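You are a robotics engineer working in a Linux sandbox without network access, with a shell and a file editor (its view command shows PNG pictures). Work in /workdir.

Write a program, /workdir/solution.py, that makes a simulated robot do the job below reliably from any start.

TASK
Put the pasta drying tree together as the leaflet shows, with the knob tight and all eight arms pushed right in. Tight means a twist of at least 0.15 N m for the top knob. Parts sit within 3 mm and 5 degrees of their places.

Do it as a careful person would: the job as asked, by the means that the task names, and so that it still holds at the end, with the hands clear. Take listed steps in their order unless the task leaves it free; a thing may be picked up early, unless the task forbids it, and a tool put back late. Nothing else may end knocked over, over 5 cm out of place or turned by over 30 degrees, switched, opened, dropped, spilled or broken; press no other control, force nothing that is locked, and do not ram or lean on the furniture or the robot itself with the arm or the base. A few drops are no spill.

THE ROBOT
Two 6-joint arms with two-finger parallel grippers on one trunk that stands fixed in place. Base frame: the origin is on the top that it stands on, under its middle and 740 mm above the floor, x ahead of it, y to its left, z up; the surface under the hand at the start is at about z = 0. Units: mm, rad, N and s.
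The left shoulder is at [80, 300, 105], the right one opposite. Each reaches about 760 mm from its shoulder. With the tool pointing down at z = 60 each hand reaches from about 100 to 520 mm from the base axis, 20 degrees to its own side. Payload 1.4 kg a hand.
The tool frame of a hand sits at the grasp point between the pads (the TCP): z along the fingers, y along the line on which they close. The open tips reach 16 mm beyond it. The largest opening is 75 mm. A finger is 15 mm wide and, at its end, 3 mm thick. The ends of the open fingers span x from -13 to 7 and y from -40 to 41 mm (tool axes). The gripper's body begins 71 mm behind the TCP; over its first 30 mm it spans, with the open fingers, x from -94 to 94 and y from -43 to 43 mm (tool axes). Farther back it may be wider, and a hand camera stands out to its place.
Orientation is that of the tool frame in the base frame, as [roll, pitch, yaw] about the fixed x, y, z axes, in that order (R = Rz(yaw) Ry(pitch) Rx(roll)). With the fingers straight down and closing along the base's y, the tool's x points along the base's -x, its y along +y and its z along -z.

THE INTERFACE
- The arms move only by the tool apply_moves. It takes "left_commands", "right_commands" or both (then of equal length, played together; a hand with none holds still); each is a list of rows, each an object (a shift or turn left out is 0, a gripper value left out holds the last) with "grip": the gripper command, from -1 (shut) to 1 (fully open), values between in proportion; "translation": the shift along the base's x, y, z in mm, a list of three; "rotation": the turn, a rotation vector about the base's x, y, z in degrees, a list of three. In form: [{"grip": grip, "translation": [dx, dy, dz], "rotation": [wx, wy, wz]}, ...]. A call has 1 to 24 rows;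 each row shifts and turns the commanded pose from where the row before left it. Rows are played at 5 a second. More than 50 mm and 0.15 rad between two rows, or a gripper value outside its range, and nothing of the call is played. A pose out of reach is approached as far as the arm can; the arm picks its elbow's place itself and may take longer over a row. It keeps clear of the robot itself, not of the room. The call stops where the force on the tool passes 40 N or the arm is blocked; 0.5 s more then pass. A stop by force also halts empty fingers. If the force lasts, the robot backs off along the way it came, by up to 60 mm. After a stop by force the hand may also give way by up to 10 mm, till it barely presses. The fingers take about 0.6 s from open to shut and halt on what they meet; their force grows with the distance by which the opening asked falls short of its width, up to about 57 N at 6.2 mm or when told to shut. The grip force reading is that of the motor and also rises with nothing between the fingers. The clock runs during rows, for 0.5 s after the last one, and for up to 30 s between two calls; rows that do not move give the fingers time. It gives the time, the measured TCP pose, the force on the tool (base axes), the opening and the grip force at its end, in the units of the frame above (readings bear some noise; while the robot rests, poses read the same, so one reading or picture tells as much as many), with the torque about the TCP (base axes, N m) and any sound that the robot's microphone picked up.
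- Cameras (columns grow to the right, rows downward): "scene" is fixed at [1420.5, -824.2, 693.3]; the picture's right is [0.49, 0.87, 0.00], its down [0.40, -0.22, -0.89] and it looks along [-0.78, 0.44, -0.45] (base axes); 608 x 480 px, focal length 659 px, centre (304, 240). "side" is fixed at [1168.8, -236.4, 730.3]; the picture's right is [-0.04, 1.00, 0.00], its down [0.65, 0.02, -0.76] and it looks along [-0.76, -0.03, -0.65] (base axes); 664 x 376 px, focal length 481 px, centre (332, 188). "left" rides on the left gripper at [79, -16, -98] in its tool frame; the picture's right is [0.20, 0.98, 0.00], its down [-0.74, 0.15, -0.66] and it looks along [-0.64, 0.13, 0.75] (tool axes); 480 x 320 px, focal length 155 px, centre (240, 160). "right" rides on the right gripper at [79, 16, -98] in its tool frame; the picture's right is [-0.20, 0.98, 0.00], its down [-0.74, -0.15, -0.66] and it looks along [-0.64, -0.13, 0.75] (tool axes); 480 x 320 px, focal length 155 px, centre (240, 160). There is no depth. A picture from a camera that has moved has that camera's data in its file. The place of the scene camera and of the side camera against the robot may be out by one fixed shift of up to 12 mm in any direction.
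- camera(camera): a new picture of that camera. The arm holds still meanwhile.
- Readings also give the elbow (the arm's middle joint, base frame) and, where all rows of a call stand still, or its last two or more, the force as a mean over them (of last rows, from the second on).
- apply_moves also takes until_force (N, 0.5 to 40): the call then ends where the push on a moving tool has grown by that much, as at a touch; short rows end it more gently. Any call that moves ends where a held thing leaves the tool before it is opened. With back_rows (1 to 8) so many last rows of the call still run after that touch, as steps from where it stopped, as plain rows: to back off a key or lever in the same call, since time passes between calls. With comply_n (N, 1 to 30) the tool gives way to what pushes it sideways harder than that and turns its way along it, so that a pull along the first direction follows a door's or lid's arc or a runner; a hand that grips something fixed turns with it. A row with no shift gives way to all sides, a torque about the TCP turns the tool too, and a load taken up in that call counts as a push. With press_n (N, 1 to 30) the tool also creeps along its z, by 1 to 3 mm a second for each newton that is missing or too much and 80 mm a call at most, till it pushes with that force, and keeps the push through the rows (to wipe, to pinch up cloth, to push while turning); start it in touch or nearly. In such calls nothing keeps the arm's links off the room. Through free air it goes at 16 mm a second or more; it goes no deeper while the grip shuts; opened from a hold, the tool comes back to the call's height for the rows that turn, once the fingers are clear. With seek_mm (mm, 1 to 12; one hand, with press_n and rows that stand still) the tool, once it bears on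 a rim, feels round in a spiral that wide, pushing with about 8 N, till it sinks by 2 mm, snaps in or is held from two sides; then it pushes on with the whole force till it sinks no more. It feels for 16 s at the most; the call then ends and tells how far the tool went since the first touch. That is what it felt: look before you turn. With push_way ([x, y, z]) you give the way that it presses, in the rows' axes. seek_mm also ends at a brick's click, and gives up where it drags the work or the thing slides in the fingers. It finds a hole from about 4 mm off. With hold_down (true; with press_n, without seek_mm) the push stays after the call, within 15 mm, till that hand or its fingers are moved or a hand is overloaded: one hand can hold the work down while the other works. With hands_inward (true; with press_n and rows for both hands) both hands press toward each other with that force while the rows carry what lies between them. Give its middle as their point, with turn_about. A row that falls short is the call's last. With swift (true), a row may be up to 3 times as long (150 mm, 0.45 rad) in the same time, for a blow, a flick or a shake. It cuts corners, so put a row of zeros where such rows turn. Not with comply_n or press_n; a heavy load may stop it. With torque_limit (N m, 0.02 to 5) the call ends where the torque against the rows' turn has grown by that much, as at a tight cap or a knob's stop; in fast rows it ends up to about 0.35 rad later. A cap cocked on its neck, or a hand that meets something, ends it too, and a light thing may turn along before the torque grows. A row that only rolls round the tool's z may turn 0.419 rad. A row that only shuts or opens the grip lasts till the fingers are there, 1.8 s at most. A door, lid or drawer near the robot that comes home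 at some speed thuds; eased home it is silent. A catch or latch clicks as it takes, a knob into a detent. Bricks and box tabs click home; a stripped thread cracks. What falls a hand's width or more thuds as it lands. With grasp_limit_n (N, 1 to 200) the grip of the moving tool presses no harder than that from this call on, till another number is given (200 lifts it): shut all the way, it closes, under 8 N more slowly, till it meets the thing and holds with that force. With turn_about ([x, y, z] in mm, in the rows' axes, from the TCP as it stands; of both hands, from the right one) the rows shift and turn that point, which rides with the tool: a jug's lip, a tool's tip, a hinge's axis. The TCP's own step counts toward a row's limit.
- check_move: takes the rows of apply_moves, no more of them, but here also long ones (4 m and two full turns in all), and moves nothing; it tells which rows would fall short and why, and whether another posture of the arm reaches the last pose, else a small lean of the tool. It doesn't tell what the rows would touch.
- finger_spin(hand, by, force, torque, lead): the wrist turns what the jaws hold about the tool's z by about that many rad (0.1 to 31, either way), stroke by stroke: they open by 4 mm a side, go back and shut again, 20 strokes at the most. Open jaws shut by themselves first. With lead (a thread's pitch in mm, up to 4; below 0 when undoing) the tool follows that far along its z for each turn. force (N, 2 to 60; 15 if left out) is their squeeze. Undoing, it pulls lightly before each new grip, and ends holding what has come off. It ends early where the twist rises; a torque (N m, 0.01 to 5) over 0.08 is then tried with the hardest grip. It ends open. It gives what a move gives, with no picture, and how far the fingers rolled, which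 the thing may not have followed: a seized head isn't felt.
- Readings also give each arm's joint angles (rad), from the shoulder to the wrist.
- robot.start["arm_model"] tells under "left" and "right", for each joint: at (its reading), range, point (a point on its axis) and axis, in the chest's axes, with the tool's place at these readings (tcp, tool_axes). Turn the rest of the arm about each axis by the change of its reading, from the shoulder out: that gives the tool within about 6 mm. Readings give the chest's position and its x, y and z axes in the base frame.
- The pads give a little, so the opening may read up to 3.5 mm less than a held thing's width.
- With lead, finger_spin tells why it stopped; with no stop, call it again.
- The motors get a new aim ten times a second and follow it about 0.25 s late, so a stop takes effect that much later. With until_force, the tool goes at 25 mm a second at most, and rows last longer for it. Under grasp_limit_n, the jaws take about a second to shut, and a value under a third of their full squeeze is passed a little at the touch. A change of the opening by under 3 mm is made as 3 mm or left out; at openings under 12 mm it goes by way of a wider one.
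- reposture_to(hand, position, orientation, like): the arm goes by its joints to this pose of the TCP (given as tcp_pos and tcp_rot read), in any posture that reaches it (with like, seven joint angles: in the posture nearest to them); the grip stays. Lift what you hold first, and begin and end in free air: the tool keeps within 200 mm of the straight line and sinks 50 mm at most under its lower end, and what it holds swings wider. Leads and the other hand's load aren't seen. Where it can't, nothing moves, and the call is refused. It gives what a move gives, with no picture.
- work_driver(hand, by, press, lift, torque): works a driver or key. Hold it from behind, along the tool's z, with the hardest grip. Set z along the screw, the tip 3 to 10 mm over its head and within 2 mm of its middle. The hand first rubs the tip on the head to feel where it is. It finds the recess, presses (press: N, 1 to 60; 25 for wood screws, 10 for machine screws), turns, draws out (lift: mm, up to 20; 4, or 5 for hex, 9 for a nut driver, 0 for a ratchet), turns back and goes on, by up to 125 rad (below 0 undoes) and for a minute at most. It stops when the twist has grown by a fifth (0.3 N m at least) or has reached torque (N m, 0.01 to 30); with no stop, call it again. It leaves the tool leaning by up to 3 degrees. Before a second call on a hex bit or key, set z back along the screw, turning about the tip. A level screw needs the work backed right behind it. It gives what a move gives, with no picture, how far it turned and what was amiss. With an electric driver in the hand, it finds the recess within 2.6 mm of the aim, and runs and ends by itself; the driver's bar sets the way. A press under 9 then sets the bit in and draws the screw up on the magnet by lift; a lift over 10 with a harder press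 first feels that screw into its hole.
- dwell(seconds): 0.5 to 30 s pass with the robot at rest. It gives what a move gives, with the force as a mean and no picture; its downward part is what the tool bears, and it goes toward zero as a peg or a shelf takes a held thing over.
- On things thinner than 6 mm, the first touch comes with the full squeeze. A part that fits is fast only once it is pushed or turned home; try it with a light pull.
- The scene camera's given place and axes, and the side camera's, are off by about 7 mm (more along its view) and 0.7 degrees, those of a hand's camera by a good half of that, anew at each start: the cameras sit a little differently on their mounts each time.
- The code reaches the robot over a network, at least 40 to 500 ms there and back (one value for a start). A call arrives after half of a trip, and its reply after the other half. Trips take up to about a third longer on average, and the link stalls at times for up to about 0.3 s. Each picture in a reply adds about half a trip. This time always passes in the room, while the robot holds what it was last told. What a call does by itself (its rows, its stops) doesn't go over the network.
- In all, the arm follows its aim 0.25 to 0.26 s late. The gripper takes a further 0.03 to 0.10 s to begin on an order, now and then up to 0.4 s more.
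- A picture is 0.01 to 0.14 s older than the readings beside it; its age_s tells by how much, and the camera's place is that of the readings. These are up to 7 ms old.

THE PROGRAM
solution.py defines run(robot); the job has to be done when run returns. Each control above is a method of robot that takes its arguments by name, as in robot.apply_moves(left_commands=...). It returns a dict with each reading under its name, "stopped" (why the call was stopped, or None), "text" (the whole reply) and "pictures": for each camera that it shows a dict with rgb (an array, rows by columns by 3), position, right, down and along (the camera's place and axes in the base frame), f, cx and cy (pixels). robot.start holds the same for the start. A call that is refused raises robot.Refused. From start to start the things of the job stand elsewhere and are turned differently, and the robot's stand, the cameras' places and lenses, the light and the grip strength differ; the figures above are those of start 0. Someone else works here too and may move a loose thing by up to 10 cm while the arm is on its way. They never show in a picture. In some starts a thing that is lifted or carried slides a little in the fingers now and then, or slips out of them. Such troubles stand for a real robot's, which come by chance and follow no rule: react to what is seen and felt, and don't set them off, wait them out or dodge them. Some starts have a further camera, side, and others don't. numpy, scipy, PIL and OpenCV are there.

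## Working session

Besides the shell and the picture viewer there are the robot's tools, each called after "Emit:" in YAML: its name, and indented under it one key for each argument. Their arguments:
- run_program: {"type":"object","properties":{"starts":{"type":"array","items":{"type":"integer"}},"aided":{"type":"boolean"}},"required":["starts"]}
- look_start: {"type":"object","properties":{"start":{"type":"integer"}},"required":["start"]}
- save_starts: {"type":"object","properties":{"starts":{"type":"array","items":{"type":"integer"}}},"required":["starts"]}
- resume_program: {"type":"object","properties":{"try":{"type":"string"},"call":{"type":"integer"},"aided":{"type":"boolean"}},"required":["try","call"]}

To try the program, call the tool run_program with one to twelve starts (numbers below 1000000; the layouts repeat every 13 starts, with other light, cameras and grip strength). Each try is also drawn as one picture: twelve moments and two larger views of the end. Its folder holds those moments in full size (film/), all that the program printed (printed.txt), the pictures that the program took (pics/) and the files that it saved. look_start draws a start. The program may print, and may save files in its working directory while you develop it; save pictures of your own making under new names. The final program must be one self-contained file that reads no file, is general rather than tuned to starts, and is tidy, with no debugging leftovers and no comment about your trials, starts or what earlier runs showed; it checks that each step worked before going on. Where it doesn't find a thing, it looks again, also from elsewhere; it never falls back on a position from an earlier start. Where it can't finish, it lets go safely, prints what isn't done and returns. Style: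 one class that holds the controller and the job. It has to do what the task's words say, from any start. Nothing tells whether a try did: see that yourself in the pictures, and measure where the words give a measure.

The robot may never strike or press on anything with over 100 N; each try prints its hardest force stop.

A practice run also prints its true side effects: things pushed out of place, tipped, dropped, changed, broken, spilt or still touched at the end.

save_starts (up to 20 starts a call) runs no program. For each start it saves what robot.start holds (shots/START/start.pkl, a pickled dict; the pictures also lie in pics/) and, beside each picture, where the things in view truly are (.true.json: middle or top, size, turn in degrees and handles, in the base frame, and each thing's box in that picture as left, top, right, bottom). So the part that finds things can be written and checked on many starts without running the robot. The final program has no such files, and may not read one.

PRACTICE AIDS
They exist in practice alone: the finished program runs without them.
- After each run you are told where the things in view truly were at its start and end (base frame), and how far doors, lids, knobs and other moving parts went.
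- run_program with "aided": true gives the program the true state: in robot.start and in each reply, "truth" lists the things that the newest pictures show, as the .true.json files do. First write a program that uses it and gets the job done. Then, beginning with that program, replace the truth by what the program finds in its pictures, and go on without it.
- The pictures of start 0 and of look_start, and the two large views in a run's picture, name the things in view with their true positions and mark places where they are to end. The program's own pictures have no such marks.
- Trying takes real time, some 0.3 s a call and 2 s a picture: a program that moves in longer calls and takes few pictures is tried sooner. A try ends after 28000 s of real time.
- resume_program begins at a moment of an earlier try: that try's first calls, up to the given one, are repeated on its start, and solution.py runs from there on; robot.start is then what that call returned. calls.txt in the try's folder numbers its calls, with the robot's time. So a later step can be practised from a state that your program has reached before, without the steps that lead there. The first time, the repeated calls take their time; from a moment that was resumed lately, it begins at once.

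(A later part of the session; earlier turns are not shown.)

```bash
cd /workdir; cat src/world.py
```

```text
# ---------------------------------------------------------------- what is known of the world

class Body:
    """A part or a camera. Its pose is held relative to its parent: the table (None), a hand or another body."""

    def __init__(self, name, shape, T, parent, state):
        self.name, self.shape, self.pose, self.parent, self.state = name, shape, T, parent, state
        self.play = np.zeros((6, 6))
        self.found = self.fitted = False
        self.misses = 0

    def stack(self):
        """The body and those that it rests on."""
        return [self] + (self.parent.stack() if isinstance(self.parent, Body) else [])

    def root(self):
        return self.stack()[-1]


class World:
    """A Kalman filter over the errors of the arms, the cameras' mounts and the places of the parts."""

    # An arm's errors: its mount, and for each joint an offset, flex, play and an unforeseeable rest; link lengths.
    MOUNT, OFFSET, FLEX, PLAY, SLOP, LENGTHS = (slice(6 * i, 6 * i + 6) for i in range(6))
    SLOP_SIGMA = np.array([0.12, 0.08, 0.08, 0.12, 0.15, 0.2]) * DEG
    ARM_SIGMA = np.r_[sigmas(2.5, 0.25), np.array([1, 1.5, 1.5, 2, 2, 2]) * DEG, np.full(6, 1e-4 * DEG),
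                      np.full(6, 0.15 * DEG), SLOP_SIGMA, np.full(6, 0.7)]

    def __init__(self, start, rng):
        self.rng = rng
        self.cov = np.diag(np.tile(self.ARM_SIGMA, 2) ** 2)
        stand = np.vstack([np.vstack([adjoint(pose(p=-BASE[hand])), np.zeros((30, 6))]) for hand in HANDS])
        self.cov += stand @ np.diag(sigmas(2, (0.8, 0.8, 0.1)) ** 2) @ stand.T
        self.errors = {hand: np.zeros(36) for hand in HANDS}
        self.joints = {hand: ik(hand, read_pose(start, hand)) for hand in HANDS}
        self.opening = {hand: start[hand + '_gripper_width'] for hand in HANDS}
        self.bodies, self.cameras, self.mounts, self.hints = [], {}, {}, {}
        self.table_tones, self.calibrations = {}, dict.fromkeys(HANDS, 0)
        for name, shot in sorted(start['pictures'].items(), key=lambda item: item[0] in HANDS):
            T = Picture(shot).pose
            if name in HANDS:
                self.mounts[name] = inv(read_pose(start, name)) @ T
                self.cameras[name] = self.add(name, None, self.mounts[name], sigmas((2.7, 2.7, 4.5), 0.3), name)
            else:
                self.cameras[name] = self.add(name, None, T, sigmas((8, 8, 12), 0.6))
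        self.part = {name: self.add(name, shape) for name, shape in (
            ('lower foot', foot_shape(False)), ('upper foot', foot_shape(True)), ('post', post_shape()),
            ('pale hub', hub_shape('pale', 0)), ('collar', collar_shape()),
            ('dark hub', hub_shape('dark', np.pi / 4)), ('knob', knob_shape()))}
        dowel, racks = dowel_shape(), [self.add('rack', rack_shape()) for _ in range(2)]
        self.dowels = [self.add('dowel', dowel, shift(x, 0, 18) @ rx(np.pi / 2), sigmas((0.5, 0.3, 1.5), 0.3), rack)
                       for rack in racks for x in (-48, -16, 16, 48)]

    def add(self, name, shape, T=np.eye(4), sigma=np.zeros(6), parent=None):
        body = Body(name, shape, T, parent, slice(len(self.cov), len(self.cov) + 6))
        self.cov = np.pad(self.cov, (0, 6))
        self.cov[body.state, body.state] = body.play = scatter(sigma)
        self.bodies.append(body)
        return body

    @property
    def parts(self):
        """The things whose place is known."""
        return [body for body in self.bodies if body.root().found]

    @staticmethod
    def arm_state(hand):
        return slice(0, 36) if hand == 'left' else slice(36, 72)

    def arm(self, hand, q):
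        """The tool's true pose at these readings, and how it moves with each of the arm's errors."""
        e, load = self.errors[hand], weight_torques(chain(hand, q))
        lean = np.tanh(load / 50)
        links = LINKS.copy()
        stretched = ((1, 0), (2, 0), (2, 2), (3, 0), (3, 2), (4, 2))
        links[tuple(zip(*stretched))] += e[self.LENGTHS]
        base = pose(p=BASE[hand])
        mount = base @ twist(e[self.MOUNT]) @ inv(base)
        bent = q + e[self.OFFSET] + e[self.FLEX] * load + e[self.PLAY] * lean + e[self.SLOP]
        frames = [mount @ F for F in chain(hand, bent, links)]
        turns = screws(frames)
        slides = np.array([np.r_[frames[i - 1][:3, axis], 0, 0, 0] for i, axis in stretched]).T
        return frames[-1], np.hstack([adjoint(mount @ base), turns, turns * load, turns * lean, turns, slides])

    def readings_for(self, hand, T):
        """The joint readings at which the tool truly has this pose."""
        q = wanted = ik(hand, T)
        for _ in range(3):
            q = q + wanted - ik(hand, self.arm(hand, q)[0])
        return q

    def place(self, thing):
        """The pose of a body or a hand in the base frame."""
        if thing is None:
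            return np.eye(4)
        if thing in HANDS:
            return self.arm(thing, self.joints[thing])[0]
        return self.place(thing.parent) @ thing.pose

    def sway(self, thing):
        """The small move, in the base frame, that each error in the state gives a body or a hand."""
        if isinstance(thing, Body):
            J = self.sway(thing.parent)
            J[:, thing.state] = adjoint(self.place(thing))
            return J
        J = np.zeros((6, len(self.cov)))
        if thing:
            J[:, self.arm_state(thing)] = self.arm(thing, self.joints[thing])[1]
        return J

    def relative(self, body, to):
        """How the errors move a body against another thing, in the body's own frame."""
        return adjoint(inv(self.place(body))) @ (self.sway(body) - self.sway(to))

    def doubt(self, body, to=None):
        H = self.relative(body, to)
        return H @ self.cov @ H.T

    def read(self, hand, q):
        """Takes new joint readings. The farther a joint has gone, the less is known of its slop."""
        change = np.abs(q - self.joints[hand])
        kept = np.exp(-change / 0.3 - 0.25 * np.tanh(change / (0.4 * DEG)))
        rows = np.arange(72)[self.arm_state(hand)][self.SLOP]
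        self.errors[hand][self.SLOP] *= kept
        self.cov[rows] *= kept[:, None]
        self.cov[:, rows] *= kept
        self.cov[rows, rows] += self.SLOP_SIGMA ** 2 * (1 - kept ** 2)
        self.joints[hand] = q

    def loosen(self, body, sigma, frame=None):
        """Allows for an unknown move of a body, in its own axes or about another frame."""
        self.cov[body.state, body.state] += scatter(sigma, np.eye(4) if frame is None else inv(self.place(body)) @ frame)

    def jog(self, body, scale=1.0):
        """Allows for a nudge, by which a body and those that it rests on have moved within their play."""
        for link in body.stack():
            self.cov[link.state, link.state] += link.play * (scale if link is body.root() else min(scale, 1.5)) ** 2

    def hold(self, body, hand):
        """Lets a body move with a hand from now on."""
        H = self.relative(body, hand)
        body.pose, body.parent = inv(self.place(hand)) @ self.place(body), hand
        self.cov[body.state] = H @ self.cov
        self.cov[:, body.state] = self.cov @ H.T
        body.play = scatter(sigmas((1, 0.1, 1), (0.4, 1.5, 0.4)), inv(body.pose))
        body.found, body.fitted = True, False

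    def reset(self, body, parent, T, sigma, play):
        """Forgets where a body was and puts it at a pose relative to a parent."""
        body.pose, body.parent, body.play, body.found, body.misses = T, parent, play, True, 0
        self.cov[body.state] = 0
        self.cov[:, body.state] = 0
        self.loosen(body, sigma)

    def lay(self, body, T, sigma):
        """Takes a body to lie on the table at about this pose."""
        level = pose(p=apply(T, body.shape.middle))
        self.reset(body, None, T, sigmas(0.2, 0.1), scatter(sigmas((1, 1, 0), (0, 0, 0.7)), inv(T) @ level))
        self.loosen(body, sigma, level)

    def lose(self, body):
        """Gives up a body's place, and so that of all that rests on it."""
        self.reset(body, None, self.place(body), np.zeros(6), body.play)
        body.found = False

    def correct(self, H, information, pull):
        """A Kalman step for a measurement of H times the errors, in information form."""
        spread = self.cov @ H.T
        gain = spread @ np.linalg.inv(np.eye(len(H)) + information @ H @ spread)
        step = gain @ pull
        self.cov -= gain @ information @ spread.T
        self.cov = (self.cov + self.cov.T) / 2
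        for hand in HANDS:
            self.errors[hand] += step[self.arm_state(hand)]
        for body in self.bodies:
            body.pose = body.pose @ twist(step[body.state])

    def constrain(self, body, to, frame, wanted, sigma):
        """Takes it as known that a frame on a body has the wanted pose, in the axes with a finite sigma."""
        T = self.place(body) @ frame
        information = np.diag(1 / sigma ** 2)
        self.correct(adjoint(inv(frame)) @ self.relative(body, to), information, information @ untwist(inv(T) @ wanted))

    def arm_balls(self, hand):
        """The places and radii of the balls that make up an arm."""
        T = self.place(hand)
        frames = chain(hand, ik(hand, T))
        groups = [(T, hand_balls(hand, self.opening[hand]))] + [(frames[i], b) for i, b in LINK_BALLS.items()]
        return np.vstack([carry(F, b) for F, b in groups]), np.concatenate([b[:, 3] for _, b in groups])

    def screen(self, name, without=(), camera=None):
        """A test of which points in a camera's frame are hidden from it by the robot or by parts."""
        arms = [hand for hand in HANDS if camera is None or hand != name]
        camera = self.place(self.cameras[name]) if camera is None else camera
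        eye, fingers = camera[:3, 3], 2 * len(FINGER_BALLS)
        covers = [(part.shape, inv(self.place(part)), -0.3) for part in self.parts if part not in without]
        covers += [(fingers_shape(round(self.opening[hand], 1)),
                    self.cameras[hand].pose @ inv(camera) if hand == name else inv(self.place(hand)),
                    1.2 if hand == name else 2.5) for hand in HANDS if hand not in without]
        centres, radii = (np.concatenate([a[fingers:] for a in both]) for both in zip(*map(self.arm_balls, arms)))
        apart = norm(centres - eye) > radii + 25

        def hidden(points):
            points = apply(camera, points)
            mask = (to_segment(centres[apart], eye, points) < radii[apart]).any(1)
            for shape, back, grow in covers:
                mask[~mask] = shape.hides(apply(back, eye), apply(back, points[~mask]), grow)
            return mask
        return hidden

    def shows(self, hand, tool, points):
        """The share of the points that a hand's camera would have in view, or in front of it, from a tool pose."""
        camera = tool @ self.cameras[hand].pose
        seen = apply(inv(camera), points)
        within = (np.abs(seen[:, 0]) < 1.35 * seen[:, 2]) & (np.abs(seen[:, 1]) < 0.93 * seen[:, 2])
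        return np.mean(within & ~self.screen(hand, camera=camera)(seen - 24 * unit(seen)))

    def develop(self, name, shot):
        """Makes a picture ready for matching, and takes the arm's readings from it."""
        picture = Picture(shot)
        if name in HANDS:
            self.read(name, ik(name, picture.pose @ inv(self.mounts[name])))
        red, blue = picture.tones[..., 0], picture.tones[..., 1]
        near = norm(picture.on_plane(self.place(self.cameras[name])) - [120, -200]) < 380
        green = near & (red < -0.07) & (blue < -0.05) & (blue > -0.32) & (picture.tones[..., 2] > 4)
        count, tones = self.table_tones.get(name, (300, (-0.19, -0.17, 4.8)))
        if green.sum() > 0.7 * count:
            self.table_tones[name] = count, tones = max(count, green.sum()), np.median(picture.tones[green], 0)
        picture.classify(tones)
        return picture

    def take(self, H, fit, X, floor):
        """Corrects the filter by a fit, allowing for errors that all its edges have in common."""
        view = adjoint(inv(X))
        distance = norm(X[:3, 3])
        common = np.diag(floor ** 2) + view @ np.diag(sigmas((0, 0, 0.003 * distance), 0.04) ** 2) @ view.T
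        soften = np.linalg.inv(np.eye(6) + fit[2] @ common)
        self.correct(H, soften @ fit[2], soften @ fit[3])

    def see_fingers(self, hand, picture):
        """Learns how a hand's camera sits from where it shows the fingers."""
        camera = self.cameras[hand]
        H, X = -adjoint(inv(self.place(hand))) @ (self.sway(camera) - self.sway(hand)), inv(camera.pose)
        fit = match(picture, fingers_shape(round(self.opening[hand], 1)), X, H @ self.cov @ H.T,
                    self.screen(hand, [hand]), self.rng)
        if fit and fit[1] > 0.7:
            self.take(H, fit, X, sigmas(1.2, 0.6))
            self.calibrations[hand] += 1

    def see_part(self, name, picture, part, share=0.6, length=20):
        """Matches one part. True if that share of its edges is found, False if not, None if too little is in view."""
        camera = self.cameras[name]
        X, H = inv(self.place(camera)) @ self.place(part), self.relative(part, camera)
        fit = match(picture, part.shape, X, H @ self.cov @ H.T + scatter(sigmas(0.2, 0.2)), self.screen(name, [part]),
                    self.rng)
        self.fits[part] = fit and (round(fit[1], 2), round(fit[4])) #D
        if not fit or fit[4] < (length if fit[1] > share else 45):
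            return None
        if fit[1] > share:
            self.take(H, fit, X, sigmas(0.15, 0.15))
            part.misses = 0
        return bool(fit[1] > share)

    def see(self, name, picture):
        """Corrects the filter by all that a picture shows, the clearest things first. Gives the parts seen."""
        if name in HANDS and self.calibrations[name] < 3 and self.opening[name] > 70:
            self.see_fingers(name, picture)
        back = inv(self.place(self.cameras[name]))

        def rank(part):
            seen = apply(back @ self.place(part), part.shape.edges[::9, 0])
            shown = (seen[:, 2] > 20) & picture.inside(picture.project(seen))
            return np.sum(shown / np.maximum(norm(seen), 80) ** 2) * (0.1 if part.name == 'dowel' else 1)
        ranks = {part: rank(part) for part in self.parts}
        self.fits, self.events = {}, [] #D
        seen = {part: self.see_part(name, picture, part)
                for part in sorted(ranks, key=ranks.get, reverse=True) if ranks[part] > 0}
        for part in seen:
            if seen[part] is False:
                cov = self.cov.copy()
                was, first = self.place(part), self.fits[part] #D
                self.jog(part, 4)
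                seen[part] = self.see_part(name, picture, part, 0.75, 80)
                if seen[part]: self.events.append(('nudged', part.name, first, self.fits[part], untwist(inv(was) @ self.place(part)) * U)) #D
                if not seen[part]:
                    self.cov = cov
                    part.misses += 1
        self.discover(name, picture)
        return {part for part in seen if seen[part]}

    def family(self, root):
        """The shape of a body with all that rests on it."""
        members = [(body.shape, inv(self.place(root)) @ self.place(body))
                   for body in self.bodies if body.root() is root]
        return Group(members) if len(members) > 1 else root.shape

    def discover(self, name, picture):
        """Looks for what isn't found, or is missed at its place, among the patches that nothing known explains."""
        roots = [body for body in self.bodies if body.shape and body.parent is None]
        sought = [body for body in roots if not body.found or (body.misses > 1 and not body.fitted)]
        if not sought:
            return
        camera = self.cameras[name]

        def finder():
            J = self.sway(camera)
            return Finder(picture, self.place(camera), J @ self.cov @ J.T, self.screen(name, sought))
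        kinds = {'dowel': self.dowels[0].shape, **{body.name: self.family(body) for body in roots + sought[::-1]}}
        self.hints[name] = []
        for outline, tone in list(finder().patches([(p.shape, self.place(p)) for p in self.parts if p not in sought])):
            kind, T, fit = finder().identify(outline, tone, kinds, self.rng) or (None, None, None)
            body = next((body for body in sought if body.name == kind), None)
            if body:
                self.events.append(('found', kind, round(fit[1], 2), body.found, apply(T, kinds[kind].middle))) #D
                self.lay(body, T, Finder.ANYWHERE)
                self.take(self.relative(body, camera), fit, inv(self.place(camera)) @ T, sigmas(0.5, 0.5))
                sought.remove(body)
            else:
                self.hints[name].append(finder().ground(centroid(outline), 15))
```

```bash
cd /workdir; cat src/room.py src/control.py
```

```text
# ---------------------------------------------------------------- where the arms can go

JOINT_REACH = np.array([450, 420, 330, 240, 180, 110.0])


class Room:
    """The table, what stands on it besides the parts, and the free ways between these."""

    CELL, CORNER, CELLS, TALLEST = 10.0, np.array([-400.0, -1100.0, 0.0]), (140, 160), 290
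    FOOTPRINTS = (((0, 0), 75), (BASE['left'][:2], 125), (BASE['right'][:2], 125))
    LEEWAY = 5 * DEG

    def __init__(self, world, rng):
        self.world, self.rng = world, rng
        self.views, self.refused = [], {hand: [] for hand in HANDS}
        self.cells = self.CORNER[:2] + self.CELL * np.indices(self.CELLS).transpose(1, 2, 0)
        self.table, self.wall = np.zeros(self.CELLS), (EX, -200.0)
        self.set_heights(np.full(self.CELLS, self.TALLEST))

    def set_heights(self, heights):
        self.heights = heights
        filled = (np.arange(40) * self.CELL <= heights[..., None]) & (heights[..., None] > 0)
        self.space = (ndimage.distance_transform_edt(~filled, self.CELL) - self.CELL).astype(np.float32)

    def lookup(self, field, points):
        cells = (points - self.CORNER[:field.ndim]) / self.CELL
        return ndimage.map_coordinates(field, np.moveaxis(cells, -1, 0), order=1, mode='nearest')

    def note(self, name, picture):
        """Keeps what a picture tells of free space: wherever table or wood shows, nothing else stands."""
        table = picture.colours['table'] > 0.5
        other = (~table & (picture.colours['wood'] < 0.5)).astype(np.uint8)
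        broad = cv2.morphologyEx(other, cv2.MORPH_OPEN, np.ones((5, 5)))
        drawn = cv2.morphologyEx(broad & (picture.colours['robot'] < 0.5), cv2.MORPH_CLOSE, np.ones((21, 21)))
        free = table | ((broad | drawn) == 0)
        coarse = np.stack(np.meshgrid(*[np.arange(0, n, 4) for n in picture.size]), -1)
        rays = unit(np.concatenate([coarse - picture.centre, np.full(coarse.shape[:2] + (1,), picture.f)], -1))
        covered = self.world.screen(name, self.world.parts)(3000 * rays.reshape(-1, 3)).reshape(coarse.shape[:2])
        covered = cv2.resize(covered.astype(np.uint8), None, fx=4, fy=4)[:picture.size[1], :picture.size[0]] > 0
        kinds = np.where(covered, 0, 1 + free + table).astype(np.uint8)
        self.views.append((name, self.world.joints.get(name), picture.f, picture.centre, kinds))

    def remap(self):
        """Carves the fixed obstacles and the table's outline out of all noted pictures."""
        levels = np.arange(0, self.TALLEST, 20)
        voxels = np.concatenate([np.repeat(self.cells[:, :, None], len(levels), 2),
                                 np.broadcast_to(levels[:, None], self.CELLS + (len(levels), 1))], -1)
        votes = np.zeros((4,) + voxels.shape[:3], np.int16)
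        for name, q, f, centre, kinds in self.views:
            camera = self.world.cameras[name].pose
            seen = apply(inv(camera if q is None else self.world.arm(name, q)[0] @ camera), voxels)
            pixels = np.rint(centre + f * seen[..., :2] / np.maximum(seen[..., 2:], 1e-3))
            shown = (seen[..., 2] > 30) & np.all((pixels >= 0) & (pixels < kinds.shape[::-1]), -1)
            shown &= (norm(seen) < 750) | (q is None)
            kind = np.zeros(shown.shape, np.uint8)
            kind[shown] = kinds[tuple(pixels[shown].astype(int).T[::-1])]
            votes += kind == np.arange(4)[:, None, None, None]
        blocked, wood, table = votes[1:]
        green = ndimage.binary_opening(table[..., 0] > 0.5 * (wood + blocked)[..., 0], np.ones((3, 3)))
        labels, _ = ndimage.label(ndimage.binary_closing(green, np.ones((5, 5))))
        near = labels[(norm(self.cells - [150, -150]) < 250) & (labels > 0)]
        top = np.zeros(self.CELLS, np.uint8)
        if len(near):
            top = cv2.fillConvexPoly(top, cv2.convexHull(np.argwhere(labels == np.bincount(near).argmax())[:, ::-1]
                                                         .astype(np.int32)), 1)
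        standing = wood + table <= 0.2 * blocked
        spots = self.cells[top > 0]
        front = unit(np.linalg.eigh(np.cov(spots.T))[1][:, 0])
        front = min((rz(a)[:2, :2] @ front * np.sign(front[0]) for a in np.arange(-12, 13) * DEG),
                    key=lambda way: np.ptp(spots @ way))
        depth = self.cells @ front - min(spots @ front)
        own = np.any([norm(self.cells - centre) < radius for centre, radius in self.FOOTPRINTS], 0)
        solid = ndimage.binary_opening(standing[..., 0] & ~own & ((top > 0) | (depth < 400)), np.ones((5, 5)))
        overhang = ndimage.binary_dilation(solid, np.ones((11, 11))) & ~own
        standing &= solid[..., None] | (overhang[..., None] & (blocked > 1))
        standing = ndimage.binary_opening(standing, np.ones((3, 3, 1)))
        heights = np.minimum((standing * (levels + 20)).max(2), self.TALLEST)
        self.wall = np.r_[front, 0], min(spots @ front)
        self.set_heights(heights)
        self.table = ndimage.distance_transform_edt((top > 0) & ~own & (heights == 0), self.CELL) - self.CELL

    def scene(self, skip=()):
        return [(part.shape, self.world.place(part)) for part in self.world.parts if part not in skip]

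    @staticmethod
    def own_room(hand, frames, centres, radii, carried):
        """Distance to the robot's trunk and pole, and of the hand to its own arm."""
        base, front = BASE[hand], centres[:, :carried]
        room = [to_segment(centres, 0 * EZ, 68 * EZ) - 43 - radii,
                to_segment(centres, 25 * EX, np.array([-213.0, 0, 700])) - 28 - radii,
                to_segment(front, base, base + 87 * EZ) - 69 - radii[:carried],
                to_segment(front, frames[1][:, :3, 3], frames[2][:, :3, 3]) - 35 - radii[:carried],
                to_boxes(front - base, np.array([[(0, 0, 0), (35, 100, 20)]])) - 10 - radii[:carried]]
        return np.hstack(room).min(1)

    def clearance(self, hand, q, opening, scene, held=None, others=()):
        """The room round an arm at these joint angles. held is (shape, pose in the tool), and others are more
        balls to keep from. With no scene, only the robot counts."""
        if len(q) > 400:
            return np.concatenate([self.clearance(hand, part, opening, scene, held, others)
                                   for part in np.array_split(q, len(q) // 400 + 1)])
        frames = chain(hand, q)
        groups = [(frames[6], hand_balls(hand, opening))] + ([(frames[6] @ held[1], held[0].balls)] if held else [])
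        carried = sum(len(balls) for _, balls in groups)
        groups += [(frames[i], balls) for i, balls in LINK_BALLS.items()]
        centres = np.concatenate([carry(T, balls) for T, balls in groups], 1)
        radii = np.concatenate([balls[:, 3] for _, balls in groups])
        room = np.full(centres.shape[:2], 999.0)
        if scene is not None:
            room = np.min([centres[..., 2], self.lookup(self.space, centres) - 3,
                           centres @ self.wall[0] - self.wall[1] - 10], 0)
        for shape, T in scene or ():
            near = norm(centres - apply(T, shape.middle)) < shape.radius + radii + 45
            room[near] = np.minimum(room[near], to_boxes(apply(inv(T), centres[near]), shape.boxes))
        for at, sizes in others:
            room = np.minimum(room, (distances(centres.astype(np.float32), at.astype(np.float32)) - sizes).min(-1) - 4)
        room = np.minimum((room - radii).min(1), 3 * self.own_room(hand, frames, centres, radii, carried) - 3)
        for refused in self.refused[hand]:
            room = np.minimum(room, norm((q - refused) * JOINT_REACH) - 25)
        return np.minimum(room, 45)

    def route(self, hand, start, goal, free, margin=22.0):
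        """Joint angles to go by, in straight stretches that keep clear; None if there is no way."""
        ends = np.array([start, goal])
        at_ends = free(ends)

        def passable(a, b):
            q = np.linspace(a, b, int(norm((b - a) * JOINT_REACH) / 14) + 2)
            away = distances(q * JOINT_REACH, ends * JOINT_REACH)
            wanted = np.minimum(margin, (np.minimum(at_ends, 0.6 * at_ends) - 1.5 + 0.08 * away).min(1))
            return np.all(free(q[::5]) > wanted[::5]) and np.all(free(q) > wanted)
        if passable(start, goal):
            return ends
        for count, spread in ((150, 0.25), (400, 0.45), (900, 0.7)):
            share = np.clip(self.rng.uniform(-0.4, 1.4, (count, 1)), 0, 1)
            nodes = start + share * (goal - start) + spread * self.rng.uniform(0.3, 1.2, (count, 1)) * (
                self.rng.standard_normal((count, 6)) * [0.7, 0.7, 0.9, 1, 1, 1] - [0, 0.6, 0.4, 0, 0, 0])
            nodes = nodes[leeway(nodes) > 1.5 * self.LEEWAY]
            nodes = np.vstack([ends, nodes[free(nodes) > margin][:160]])
            lengths = distances(nodes * JOINT_REACH, nodes * JOINT_REACH) + 30
            proven = set()
            for _ in range(count):
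                costs, before = dijkstra(lengths, indices=0, return_predecessors=True)
                if np.isinf(costs[1]):
                    break
                path = [1]
                while path[-1]:
                    path.append(before[path[-1]])
                for step in zip(path, path[1:]):
                    if step not in proven and not passable(*nodes[list(step)]):
                        lengths[step] = lengths[step[::-1]] = 0
                        break
                    proven.add(step)
                else:
                    return nodes[path[::-1]]
        return None

    def viewpoints(self, hand, target, near, far, liking, count=9000):
        """Joint angles from which the hand's camera shows a point, best first. liking rates the camera's place."""
        rng, mount = self.rng, self.world.cameras[hand].pose
        away = unit(rng.standard_normal((count, 3)))
        away[:, 2] = np.abs(away[:, 2]) * 1.15 - 0.15
        away, distance = unit(away), rng.uniform(near, far, count)
        ray = unit(np.stack([rng.uniform(-0.8, 0.8, count), rng.uniform(-0.7, -0.3, count), np.ones(count)], 1))

        def frame(z, hint):
            x = unit(np.cross(hint, z))
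            return pose(np.stack([x, np.cross(z, x), z], -1))
        camera = moved(frame(-away, rng.standard_normal((count, 3))) @ inv(frame(ray, EY)),
                       target + away * distance[:, None])
        q = ik(hand, camera @ inv(mount))
        keep = leeway(q) > 1.6 * self.LEEWAY
        cost = (2 * (distance - near) / (far - near) + ray[:, 0] ** 2 - liking(away)
                + norm((q - self.world.joints[hand]) * JOINT_REACH) / 900)[keep]
        return q[keep][np.argsort(cost)]


# ---------------------------------------------------------------- the controller and the job

class Failure(Exception):
    """A step didn't work."""


class Assembler:
    """Drives the two arms and builds the tree."""

    DITHER = np.repeat([1.55, -1.42, 1.29, -1.17, 1.05, -0.94, 0.83, -0.72, 0.6, -0.45, 0, 0], 2)[:-1]
    PARKED = {hand: np.array([azimuth, -12, 65, 72, 0, 0]) * DEG for hand, azimuth in zip(HANDS, (10, -25))}
    STATIONS = {'right': ((-30, -1), (0, -1), (30, -1), (25, 1), (-10, 1), (-45, 1)),
                'left': ((-70, -1), (-40, -1), (-10, -1), (20, -1))}
    DITHER_WAYS = np.array([1, 1, -1, 1, -1, 1])

    def __init__(self, robot):
        self.robot, self.reply = robot, robot.start
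        self.rng = np.random.default_rng(0)
        self.world = World(robot.start, self.rng)
        self.room = Room(self.world, self.rng)
        self.aim = {hand: read_pose(robot.start, hand) for hand in HANDS}
        self.sag = {hand: np.zeros(6) for hand in HANDS}
        self.held, self.width = dict.fromkeys(HANDS), {}
        self.part, self.dowels = {}, []

    # ------------------------------------------------------------ moving

    def call(self, name, **arguments):
        self.reply = getattr(self.robot, name)(**arguments)
        for hand in HANDS:
            self.world.read(hand, ik(hand, read_pose(self.reply, hand)))
            self.world.opening[hand] = self.reply[hand + '_gripper_width']
        return self.reply

    def rows(self, hand, commands):
        poses = np.concatenate([self.aim[hand][None], fk(hand, commands)])
        turns = rotvec(poses[1:] @ inv(poses[:-1])) / DEG
        return [{'translation': step.tolist(), 'rotation': turn.tolist()}
                for step, turn in zip(np.diff(poses[:, :3, 3], axis=0), turns)]

    def play(self, commands, **options):
        """Plays joint commands, one for each row, for one hand or both; long steps are split."""
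        commands = {hand: np.vstack([ik(hand, self.aim[hand]), np.clip(q, Q_LOW + 0.02, Q_HIGH - 0.02)])
                    for hand, q in commands.items()}
        splits = 1
        for hand, q in commands.items():
            far, turn = gap(fk(hand, q[:-1]), fk(hand, q[1:]))
            splits = np.maximum(splits, np.ceil(np.maximum(far / 46, turn / 0.138)).astype(int))
        times = np.concatenate([i + np.arange(1, n + 1) / n for i, n in enumerate(splits)])
        commands = {hand: np.array([np.interp(times, np.arange(len(q)), joint) for joint in q.T]).T
                    for hand, q in commands.items()}
        for first in range(0, len(times), 24):
            batch = {hand: q[first:first + 24] for hand, q in commands.items()}
            for hand, q in batch.items():
                self.vet(hand, q)
            reply = self.call('apply_moves', **{hand + '_commands': self.rows(hand, q) for hand, q in batch.items()},
                              **options)
            halted = reply['stopped'] or 'out of reach' in reply['text']
            for hand, q in batch.items():
                self.aim[hand] = read_pose(reply, hand) if halted else fk(hand, q[-1])
            if halted:
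                raise Failure(f"a move was cut short ({reply['stopped']})")

    def vet(self, hand, commands):
        """Asks the robot about moves that pass close to itself, and remembers what it refuses."""
        if self.room.clearance(hand, commands, self.world.opening[hand], None,
                               others=[self.world.arm_balls(OTHER[hand])]).min() < 25:
            text = self.robot.check_move(**{hand + '_commands': self.rows(hand, commands)})['text']
            short = re.search(r'fall short: row (\d+)', text)
            if short:
                q = commands[int(short.group(1)) - 1]
                self.room.refused[hand].append(ik(hand, self.world.arm(hand, q)[0]))
                raise Failure(f'the {hand} arm would come too near the robot')

    def effort(self, hand, q, push=None):
        """How far the command has to lie beyond the readings to carry the load and to push (point, force)."""
        frames, part = chain(hand, q), self.held[hand]
        torque = np.zeros(6) if push is None else torques(frames, *push)
        if part:
            torque = torque + torques(frames, apply(frames[-1] @ part.pose, part.shape.middle), part.shape.weight * EZ)
        return SAG + self.sag[hand] + torque / STIFFNESS

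    def track(self, hand, readings, push=None):
        """Commands that lead the readings by the joints' friction."""
        q = self.world.joints[hand]
        lead = np.clip((ik(hand, self.aim[hand]) - self.effort(hand, q, push) - q) / friction(hand, q), -1, 1)
        commands = []
        for wanted in readings:
            lead, q = np.clip(lead + (wanted - q) / (0.12 * DEG), -1, 1), wanted
            commands.append(q + self.effort(hand, q, push) + friction(hand, q) * lead)
        return np.array(commands)

    def follow(self, hand, path, pace=42.0, push=None):
        """Goes through true joint angles, slowly at both ends."""
        if norm((path[-1] - path[0]) * JOINT_REACH) < 0.5 and len(path) == 2:
            return
        readings = np.array([self.world.joints[hand]] + [self.world.readings_for(hand, T) for T in fk(hand, path[1:])])
        marks = np.r_[0, np.cumsum(norm(np.diff(readings, axis=0) * JOINT_REACH) + 1e-6)]
        stops = [0.0]
        while stops[-1] < marks[-1]:
            stops.append(stops[-1] + min(pace, 8 + stops[-1], 5 + 0.45 * (marks[-1] - stops[-1])))
        stops += [marks[-1]] * 2
        self.play({hand: self.track(hand, np.array([np.interp(stops[1:], marks, joint) for joint in readings.T]).T, push)})

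    def slide(self, hand, *poses, pace=18.0, push=None):
        """Goes in straight lines through true tool poses."""
        stops = [self.world.place(hand)]
        for T in poses:
            stops += list(blend(stops[-1], T, np.linspace(0, 1, int(gap(stops[-1], T)[0] / 15) + 2)[1:]))
        self.follow(hand, ik(hand, np.array(stops)), pace, push)

    def settle(self, hand, T, tolerance=0.8, rounds=3, point=(0, 0, 0), learn=True):
        """Brings a point on the tool to its place in a true pose, shaking the joints free of their friction."""
        for _ in range(rounds):
            wanted = self.world.readings_for(hand, T)
            shake = np.outer(self.DITHER, friction(hand, wanted) * self.DITHER_WAYS)
            self.play({hand: wanted + self.effort(hand, wanted) + shake})
            self.sag[hand] += 0.8 * learn * np.clip(wanted - self.world.joints[hand], -DEG, DEG)
            miss, turn = gap(self.world.place(hand) @ pose(p=point), T @ pose(p=point))
            if miss < tolerance and turn < tolerance * DEG / 2:
                break

    def approach(self, hand, T, way):
        """Comes to a true pose along a way, and on the last stretch makes up for what the arm lags."""
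        self.slide(hand, moved(T, -1.5 * way), moved(T, -way))
        self.sag[hand] += np.clip(self.world.readings_for(hand, moved(T, -way)) - self.world.joints[hand], -DEG, DEG)
        self.slide(hand, T)

    def grip(self, hand, opening, force=200):
        self.call('apply_moves', **{hand + '_commands': [{'grip': float(np.clip(opening / 37.5 - 1, -1, 1))}] * 2},
                  grasp_limit_n=force)
        return self.world.opening[hand]

    def carried(self, hand):
        return self.held[hand] and (self.held[hand].shape, self.held[hand].pose)

    def freedom(self, hand, skip=(), others=None, opening=None):
        """The room that an arm has at any joint angles, as things stand."""
        scene = self.room.scene([self.held[hand], *skip])
        others = [self.world.arm_balls(OTHER[hand])] if others is None else others
        return lambda q: self.room.clearance(hand, q, opening or self.world.opening[hand], scene,
                                             self.carried(hand), others)

    def posture(self, hand):
        return ik(hand, self.world.place(hand))

    def travel(self, hand, goal):
        """Goes to true joint angles by a free way; the other arm makes room if it has to."""
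        free = self.freedom(hand)
        alone = self.freedom(hand, others=[])
        path = None
        if free(goal[None])[0] > min(15, alone(goal[None])[0] - 0.1):
            path = self.room.route(hand, self.posture(hand), goal, free)
        if path is None:
            self.park(OTHER[hand])
            path = self.room.route(hand, self.posture(hand), goal, self.freedom(hand))
        if path is None:
            raise Failure(f'no free way for the {hand} arm')
        self.sag[hand] *= np.exp(-norm(path[-1] - path[0]))
        self.follow(hand, path)

    def park(self, hand):
        """Draws an arm up and out of the other one's way."""
        path = self.room.route(hand, self.posture(hand), self.PARKED[hand], self.freedom(hand))
        if path is None:
            raise Failure(f'the {hand} arm is hemmed in')
        self.follow(hand, path)

    # ------------------------------------------------------------ looking

    def snap(self, camera):
        return self.world.develop(camera, self.robot.camera(camera=camera)['pictures'][camera])

    def look(self, camera):
        picture = self.snap(camera)
        self.world.see(camera, picture)
        return picture

    def view(self, hand, targets, near, far, liking=lambda away: 0.0, reserved=()):
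        """Takes a hand's camera to where it shows these points, keeping clear of reserved balls."""
        world, targets = self.world, np.atleast_2d(targets)
        candidates = self.room.viewpoints(hand, targets.mean(0), near, far, liking)[:350]
        free = self.freedom(hand, others=[world.arm_balls(OTHER[hand]), *reserved])
        candidates = candidates[free(candidates) > 18][:40] if len(candidates) else candidates
        shown = [world.shows(hand, T, targets) for T in fk(hand, candidates)]
        for i in np.argsort(np.arange(len(shown)) / 120 - np.array(shown))[:3]:
            if shown[i] >= 0.5:
                path = self.room.route(hand, self.posture(hand), candidates[i], self.freedom(hand))
                if path is not None:
                    self.follow(hand, path)
                    return True
        return False

    def rise(self, hand):
        """Goes up from the start, leaning the tool as the wrist needs it; an arm that is swung aside goes on a bit."""
        start, azimuth = read_pose(self.reply, hand), self.world.joints[hand][0]
        facing = rz(azimuth)
        heights = np.linspace(start[2, 3], 345, 12)
        lean = facing @ ry(-np.interp(heights, (start[2, 3], 250, 345), (0, 34, 55)) * DEG) @ inv(facing)
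        commands = ik(hand, moved(lean @ pose(start[:3, :3]), start[:3, 3] + np.outer(heights - start[2, 3], EZ)))
        commands[:, 0] += 0.06 * azimuth
        self.play({hand: np.vstack([commands[:1], commands, commands[-1:], commands[-1:]])})

    def survey(self):
        """Sweeps each hand's camera over the table from above everything that may stand on it."""
        for hand, stations in self.STATIONS.items():
            postures = [np.array([azimuth, 1, 72, 75, -29 * side, 108 * side]) * DEG for azimuth, side in stations]
            for goal in postures:
                self.follow(hand, np.array([self.posture(hand), goal]), 60)
                self.room.note(hand, self.scan(hand))
        self.room.remap()

    def scan(self, camera):
        return self.look(camera)
```

```bash
cd /workdir; cat src/job.py src/knob.py src/arms.py
```

```text
    # ------------------------------------------------------------ grasping and placing

    BACK = 58

    @staticmethod
    def gape(width):
        """The opening with which the fingers come to a thing of this width, and leave it."""
        return min(75.0, width + (22 if width > 20 else 12))

    def strain(self, hand, stages, opening, scene):
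        """What it costs to pass through tool poses (stage, choice); infinite where it can't be done."""
        q = ik(hand, stages)
        spare = leeway(q).min(0)
        cost = np.where(spare > self.room.LEEWAY, 12 * ramp(spare, 25 * DEG, 0) ** 3, np.inf)
        wrist = norm((stages @ pose(p=-TOOL))[..., :2, 3] - BASE[hand][:2]).min(0)
        cost += 4 * ramp(wrist, 150, 50) ** 2 + 2 * ramp(q[..., 2].min(0), 55 * DEG, 20 * DEG) ** 2
        room = np.full(len(cost), np.inf)
        for stage in q:
            fit = np.isfinite(cost)
            if fit.any():
                room[fit] = np.minimum(room[fit], self.room.clearance(hand, stage[fit], opening, scene))
                cost[room < 1.5] = np.inf
        return cost + 5 * ramp(room, 12, 0) ** 2

    def fitness(self, hand, tools, way, width, scene):
        """The cost of tool poses at which a part is taken or left. If it moves sideways, the camera has to lead."""
        cost, leads = np.full(len(tools), np.inf), (tools[:, :2, 0] @ way[:2] <= -0.4 * norm(way[:2]))
        T = tools[leads]
        cost[leads] = self.strain(hand, np.array([T, T @ shift(z=-self.BACK), moved(T, way)]), self.gape(width), scene)
        if way[2] < 0.5 * norm(way):
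            cost += 3 * ramp(tools[:, :3, 2] @ unit(way), -0.35, 0.1) + 2 * tools[:, 2, 1] ** 2
        return cost

    def rate(self, hand, part, places, way):
        """For each grasp of a part: the least cost of having it at one of these places, from where it moves by
        way, and the grasp's symmetric twin that has this cost."""
        poses, widths, _ = part.shape.grasps
        frames = np.reshape(places, (-1, 1, 1, 4, 4))
        twins = np.broadcast_to(part.shape.symmetries[:, None] @ poses, (len(frames), len(part.shape.symmetries)) + poses.shape)
        tools, twins = (a.reshape(-1, len(poses), 4, 4) for a in (frames @ twins, twins))
        cost, scene = np.full(tools.shape[:2], np.inf), self.room.scene([part])
        for width in np.unique(widths):
            chosen = (widths == width) & (tools[..., 2, 2] < 0.6)
            cost[chosen] = self.fitness(hand, tools[chosen], way, width, scene)
        return cost.min(0), twins[cost.argmin(0), np.arange(len(poses))]

    def rates(self, part, places, way=40 * EZ, hands=HANDS):
        return {hand: self.rate(hand, part, places, way) for hand in hands}

    @staticmethod
    def choose(part, start, goal):
        """The best grasp to take a part from one rated place to another: its cost, hand, pose and width."""
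        _, widths, costs = part.shape.grasps
        totals = {hand: costs + start[hand][0] + goal[hand][0] for hand in goal}
        hand = min(totals, key=lambda hand: totals[hand].min())
        best = totals[hand].argmin()
        return totals[hand][best], hand, start[hand][1][best], widths[best]

    def spots(self, part, count):
        """Some poses in which a part could lie on the table, clear of everything and of the tree's site."""
        rng, room, shape, n = self.rng, self.room, part.shape, 4000
        spots = shift(rng.uniform(80, 620, n), rng.uniform(-700, 220, n)) @ rz(rng.uniform(0, 2 * np.pi, n))
        spots = spots @ np.array(shape.rests)[rng.integers(len(shape.rests), size=n)]
        centres, radii = carry(spots, shape.balls), shape.balls[:, 3]
        apart = room.lookup(room.table, centres[..., :2])
        for other, T in room.scene([part]) + [(self.part['lower foot'].shape, self.site @ R) for R in rz(circle(4)[:2])]:
            apart = np.minimum(apart, to_boxes(apply(inv(T), centres), other.boxes))
        return spots[np.argsort(-np.minimum((apart - radii).min(1), 30), kind='stable')[:count]]

    def fetch(self, part, goals, way=40 * EZ, hands=HANDS):
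        """Gets a part into a hand that can take it to one of the goals, by way of the table if need be."""
        for fair in (12, 20, 30):
            start, goal = self.rates(part, self.world.place(part)), self.rates(part, goals, way, hands)
            direct, detours = self.choose(part, start, goal), []
            for spot in self.spots(part, 70) if direct[0] > fair else ():
                between = self.rates(part, spot)
                first = self.choose(part, start, between)
                detours.append((first[0] + min(self.choose(part, between, goal)[0], 1000), first, spot))
            cost, first, spot = min(detours, key=lambda detour: detour[0], default=(np.inf, None, None))
            self.say('FETCH', part.name, 'direct %.1f' % direct[0], direct[1], 'detour %.1f' % cost, first and (first[:2], spot[:3, 3])) #D
            if direct[0] < cost:
                self.pick(direct[1], part, *direct[2:])
                return direct[1]
            if np.isinf(cost):
                break
            self.pick(first[1], part, *first[2:])
            self.put(first[1], spot)
        raise Failure(f'there is no way to grasp the {part.name}')

    def pick(self, hand, part, grasp, width):
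        """Takes a part with the tool at a pose in the part's frame, and lifts it."""
        world = self.world
        self.say('PICK', hand, untwist(grasp) * U, ik(hand, world.place(part) @ grasp) / DEG) #D
        self.travel(hand, ik(hand, world.place(part) @ grasp @ shift(z=-self.BACK)))
        self.grip(hand, self.gape(width))
        self.look(hand)
        self.say('hover', part.name, part.seen == world.looks, untwist(inv(world.place(hand)) @ world.place(part) @ grasp) * U, np.sqrt(np.diag(world.doubt(part, hand))) * U) #D
        if part.seen != world.looks:
            raise Failure(f"the {part.name} isn't where it was")
        tool = world.place(part) @ grasp
        self.approach(hand, tool, 24 * tool[:3, 2])
        self.say('at grasp', untwist(inv(world.place(hand)) @ world.place(part) @ grasp) * U) #D
        opening = self.grip(hand, 0, 8 if part in self.dowels else 40)
        if not width - 5 < opening < width + 3:
            self.release(hand, width)
            raise Failure(f'the fingers missed the {part.name}')
        world.attach(part, hand)
        world.loosen(part, sigmas((0.7, 4, 0.7), (4, 1.5, 4)), world.place(hand))
        world.constrain(part, hand, grasp, world.place(hand), sigmas((np.inf, 0.4, np.inf), (0.5, np.inf, 0.5)))
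        self.held[hand], self.width[hand] = part, width
        self.slide(hand, moved(world.place(hand), 40 * EZ))
        self.look(hand)
        self.say('lifted', opening, part.seen == world.looks, untwist(part.pose @ grasp) * U, np.sqrt(np.diag(world.doubt(part, hand))) * U) #D

    def release(self, hand, width):
        self.grip(hand, self.gape(width))
        self.held[hand] = None
        self.slide(hand, self.world.place(hand) @ shift(z=-self.BACK))

    def twin(self, hand, goals, way):
        """That one of the goals and their symmetric twins which suits the part as it is held."""
        part = self.held[hand]
        goals = (np.reshape(goals, (-1, 1, 4, 4)) @ part.shape.symmetries).reshape(-1, 4, 4)
        cost = self.fitness(hand, goals @ inv(part.pose), way, self.width[hand], self.room.scene([part]))
        if np.isinf(cost.min()):
            raise Failure(f"the {part.name} can't be put in its place as it is held")
        return goals[cost.argmin()]

    def put(self, hand, goals):
        """Sets the held part down on the table."""
        world, part = self.world, self.held[hand]
        goal = self.twin(hand, goals, 40 * EZ)
        self.travel(hand, ik(hand, moved(goal, 40 * EZ) @ inv(part.pose)))
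        self.look(hand)
        self.slide(hand, moved(goal, -1.5 * EZ) @ inv(part.pose))
        self.say('put', untwist(inv(goal) @ world.place(part)) * U) #D
        world.reset(part, None, goal, sigmas(0.2, 0.1))
        world.loosen(part, sigmas((4, 4, 0), (0, 0, 2.5)), pose(p=apply(goal, part.shape.middle)))
        self.release(hand, self.width[hand])
        self.look(hand)
        self.say('after put', part.seen == world.looks, untwist(inv(goal) @ world.place(part)) * U) #D

    def arm_at(self, hand, tools):
        """The balls of an arm and of what it holds, at these tool poses."""
        frames, part = chain(hand, ik(hand, tools)), self.held[hand]
        groups = [(tools, hand_balls(hand, 75))] + [(frames[i], balls) for i, balls in LINK_BALLS.items()]
        groups += [(tools @ part.pose, part.shape.balls)] if part else []
        return (np.vstack([carry(T, balls).reshape(-1, 3) for T, balls in groups]),
                np.concatenate([np.tile(balls[:, 3], len(tools)) for _, balls in groups]))

    def watch(self, hand, points, tools):
        """Brings the other hand's camera to where it shows these points from the side. True if there is such a place."""
        own = unit(apply(tools[0] @ self.world.cameras[hand].pose, (0, 0, 0)) - points.mean(0))
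        return self.view(OTHER[hand], points, 130, 260, lambda away: -3 * (away @ own) ** 2 - 2 * away[:, 2] ** 2,
                         [self.arm_at(hand, tools)])

    def mate(self, hand, base, seat, mouth, depth, clear):
        """Lowers the held part into its seat, a pose in the base's frame. It enters at the point mouth, when it is
        still depth above the seat, and is free of the base from clear on."""
        world, part = self.world, self.held[hand]
        seat = inv(world.place(base)) @ self.twin(hand, world.place(base) @ seat, (clear + 12) * EZ)

        def tool(height, aside=(0, 0)):
            return world.place(base) @ moved(seat, (*aside, height)) @ inv(part.pose)

        def state():
            return untwist(inv(world.place(base)) @ world.place(part) @ inv(seat) @ pose(p=apply(np.eye(4), mouth) - depth * EZ)) - np.r_[np.array(mouth) - depth * EZ, 0, 0, 0]

        def look():
            for camera in cameras:
                self.look(camera)
                self.say('   look', camera, [p.seen == world.looks for p in (part, base)], state() * U, np.sqrt(np.diag(world.doubt(part, base))) * U) #D

        self.travel(hand, ik(hand, tool(clear + 12)))
        points = apply(world.place(base), np.array(mouth) + [(0, 0, -12), (0, 0, 0), (0, 0, 12)])
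        cameras = [hand] + [OTHER[hand]] * self.watch(hand, points, np.array([tool(depth), tool(0), tool(clear + 12)]))
        look()
        tip = apply(part.pose @ inv(seat), np.array(mouth) - depth * EZ)
        self.slide(hand, tool(depth + 5))
        self.settle(hand, tool(depth + 5), point=tip)
        look()
        self.checkpoint(part.name.replace(' ', '_')) #D
        for aside in ((0, 0), (0.8, 0), (-0.8, 0), (0, 0.8), (0, -0.8)):
            self.slide(hand, tool(depth + 1.5, aside))
            self.say('  near', state() * U) #D
            self.settle(hand, tool(depth - 5, aside), rounds=1, learn=False)
            self.say('  tried', aside, state() * U, self.reply[hand + '_ft_force']) #D
            if state()[2] < depth - 2.5:
                break
            self.slide(hand, tool(depth + 5))
            look()
        else:
            raise Failure(f"the {part.name} doesn't go in")
        self.slide(hand, tool(-2), pace=6)
        self.say('  down', state() * U, self.reply[hand + '_ft_force']) #D
        self.settle(hand, tool(-3), rounds=1, learn=False)
        self.say('  home', state() * U, self.reply[hand + '_ft_force']) #D
        world.reset(part, base, seat, sigmas(0.5, 0.7))
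        self.release(hand, self.width[hand])
        look()

    def fit(self, name, base, seat, mouth, depth, clear):
        part, base = self.part[name], self.part[base]
        hand = self.fetch(part, self.world.place(base) @ seat, (clear + 12) * EZ)
        self.mate(hand, base, seat, mouth, depth, clear)

    def choose_site(self):
        """Where the lower foot is to lie."""
        world, room = self.world, self.room
        x, y, yaw = grid(np.arange(200, 440, 10), np.arange(-240, 40, 10), circle(24)[:12])
        sites = shift(x, y) @ rz(yaw)
        cross = np.vstack([self.part['lower foot'].shape.balls[:, :3] @ R[:3, :3] for R in rz(circle(4)[:2])])
        cost = np.hypot(x - 300, y + 100) / 25 + np.where(room.lookup(room.table, sites[:, :2, 3]) > 100, 0, np.inf)
        for part in world.parts:
            if part.name not in ('lower foot', 'dowel'):
                back = inv(world.place(part))
                balls = cross[:len(cross) // (2 if part.name == 'upper foot' else 1)]
                apart = to_boxes(apply(back, carry(sites, balls)), part.shape.boxes).min(1) - 15
                cost += 20 * ramp(apart, 25, 5)
        self.say('site', cost.min(), x[cost.argmin()], y[cost.argmin()], yaw[cost.argmin()] / DEG) #D
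        return sites[cost.argmin()]

    def lay_foot(self):
        self.site = self.choose_site()
        self.put(self.fetch(self.part['lower foot'], self.site), self.site)

    STEPS = (('upper foot', 'lower foot', rz(np.pi / 2), (0, 0, 30), 30, 30),
             ('post', 'upper foot', shift(z=2), (0, 0, 30), 28, 28),
             ('pale hub', 'post', shift(z=208), (0, 0, 290), 82, 92),
             ('collar', 'post', shift(z=234), (0, 0, 290), 56, 66),
             ('dark hub', 'post', shift(z=264) @ rz(np.pi / 4), (0, 0, 290), 26, 36))

    # ------------------------------------------------------------ the knob

    def arc(self, hand, axis, grasps, skip, opening):
        """The grasp that can go farthest round an upright axis, and its tool poses in clockwise order."""
        tools = axis @ rz(-circle(72))[:, None] @ grasps
        flat = tools.reshape(-1, 4, 4)
        good = self.strain(hand, np.array([flat, moved(flat, 16 * EZ)]), opening, self.room.scene(skip)) < 4
        runs = np.zeros((144, len(grasps)), int)
        for i, row in enumerate(np.tile(good.reshape(72, -1), (2, 1))):
            runs[i] = (runs[i - 1] + 1) * row
        end, best = np.unravel_index(runs.argmax(), runs.shape)
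        return tools[np.arange(end - min(runs.max(), 30) + 1, end + 1) % 72, best]

    # ------------------------------------------------------------ the arms of the tree

    SOCKETS = rz(circle(4)) @ shift(29, 0, 13) @ ry(np.pi / 2)
    DEPTH = 17

    def jog(self, lean=1.0, slide=0.7):
        """Allows for the tree having been nudged: the post leans in its feet, and these slide."""
        world, post = self.world, self.part['post']
        world.loosen(post, sigmas(0.1, (lean, lean, 0.4 * lean)), world.place(post) @ shift(z=28))
        world.loosen(self.part['lower foot'], sigmas((slide, slide, 0), (0, 0, 0.5 * slide)))

    def plant(self, hand, hub, socket):
        """Pushes the held arm into a socket."""
        world, dowel = self.world, self.held[hand]
        mouth = world.place(hub) @ socket
        seat = inv(mouth) @ self.twin(hand, mouth @ shift(z=85 - self.DEPTH), 40 * mouth[:3, 2])
        tip = apply(inv(seat), -self.DEPTH * EZ)

        def tool(depth, up=0.0):
            return world.place(hub) @ socket @ moved(seat, (-up, 0, self.DEPTH - depth)) @ inv(dowel.pose)

        def state():
            return apply(inv(world.place(hub) @ socket) @ world.place(dowel), tip) * [-1, 1, -1]

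        def look():
            for camera in cameras:
                self.look(camera)
                axis = (inv(world.place(hub) @ socket) @ world.place(dowel) @ inv(seat))[:2, 2] * [-1, 1] / DEG #D
                self.say('   look', camera, [int(p.seen == world.looks) for p in (dowel, hub)], state(), axis, 'lean', apply(inv(mouth) @ world.place(hub) @ socket, (0, 0, 0)) * [-1, 1, -1], self.truth_in(hub, socket) if camera == cameras[-1] else '') #D

        self.say('PLANT', hand, hub.name, mouth[:3, 2], ik(hand, tool(0)) / DEG, 'cam', apply(inv(mouth) @ tool(0) @ world.cameras[hand].pose, (0, 0, 0)), 'closing z %.2f' % tool(0)[2, 1]) #D
        self.travel(hand, ik(hand, tool(-30)))
        points = apply(mouth, [(0, 0, 2), (0, 0, 14), (0, 0, 40)])
        own = unit(apply(tool(0) @ world.cameras[hand].pose, (0, 0, 0)) - mouth[:3, 3])
        own = unit(np.cross(own, mouth[:3, 2]))
        watched = self.view(OTHER[hand], points, 110, 240, lambda away: 3 * (away @ own) ** 2 - 3 * (away @ mouth[:3, 2] - 0.45) ** 2,
                            [self.arm_at(hand, np.array([tool(-30), tool(25), tool(20) @ shift(z=-self.BACK)]))])
        cameras = [hand] + [OTHER[hand]] * watched
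        self.say('observer', watched, apply(inv(mouth) @ world.place(world.cameras[OTHER[hand]]), (0, 0, 0))) #D
        self.checkpoint('plant%d' % sum(d.fitted for d in self.dowels)) #D
        look()
        for attempt in range(3):
            self.slide(hand, tool(-8, 0.6))
            for _ in range(3):
                self.settle(hand, tool(-8, 0.6), point=apply(dowel.pose, tip), rounds=2)
                self.say('  settled', state()) #D
                look()
                if norm(state()[:2] - (0.6, 0)) < 0.8:
                    break
            mouth, sag = world.place(hub) @ socket, self.sag[hand].copy()
            goal = tool(5, 0.6)
            for _ in range(9):
                self.slide(hand, blend(world.place(hand), goal, np.array(0.45)))
                self.settle(hand, goal, rounds=1)
                self.say('  pushed', state(), 'miss', untwist(inv(goal) @ world.place(hand)) * U, self.reply[hand + '_ft_force']) #D
                self.jog()
                world.loosen(dowel, sigmas(0.3, (0.2, 1, 0.2)), world.place(hand))
                look()
                depth, lean = state()[2], -apply(inv(mouth) @ world.place(hub) @ socket, (0, 0, 0))[2]
                if depth > self.DEPTH - 1 and lean > 2 or lean > 20:
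                    break
                goal = tool(depth + np.clip(13 - lean, 1, 6), 0.6 * (depth < 3))
            self.sag[hand] = sag
            if depth > self.DEPTH - 1.5:
                break
            self.slide(hand, tool(-28))
            self.jog()
            look()
        else:
            raise Failure("an arm doesn't go in")
        level = socket @ shift(z=-8)
        world.reset(dowel, hub, level @ ry(3 * DEG) @ inv(level) @ socket @ seat, sigmas((0.2, 0.2, 1.5), 0.1))
        world.loosen(dowel, sigmas(0, (1, 1, 0)), world.place(hub) @ level)
        self.release(hand, 12)
        self.jog()
        look()
        dowel.fitted = True
```

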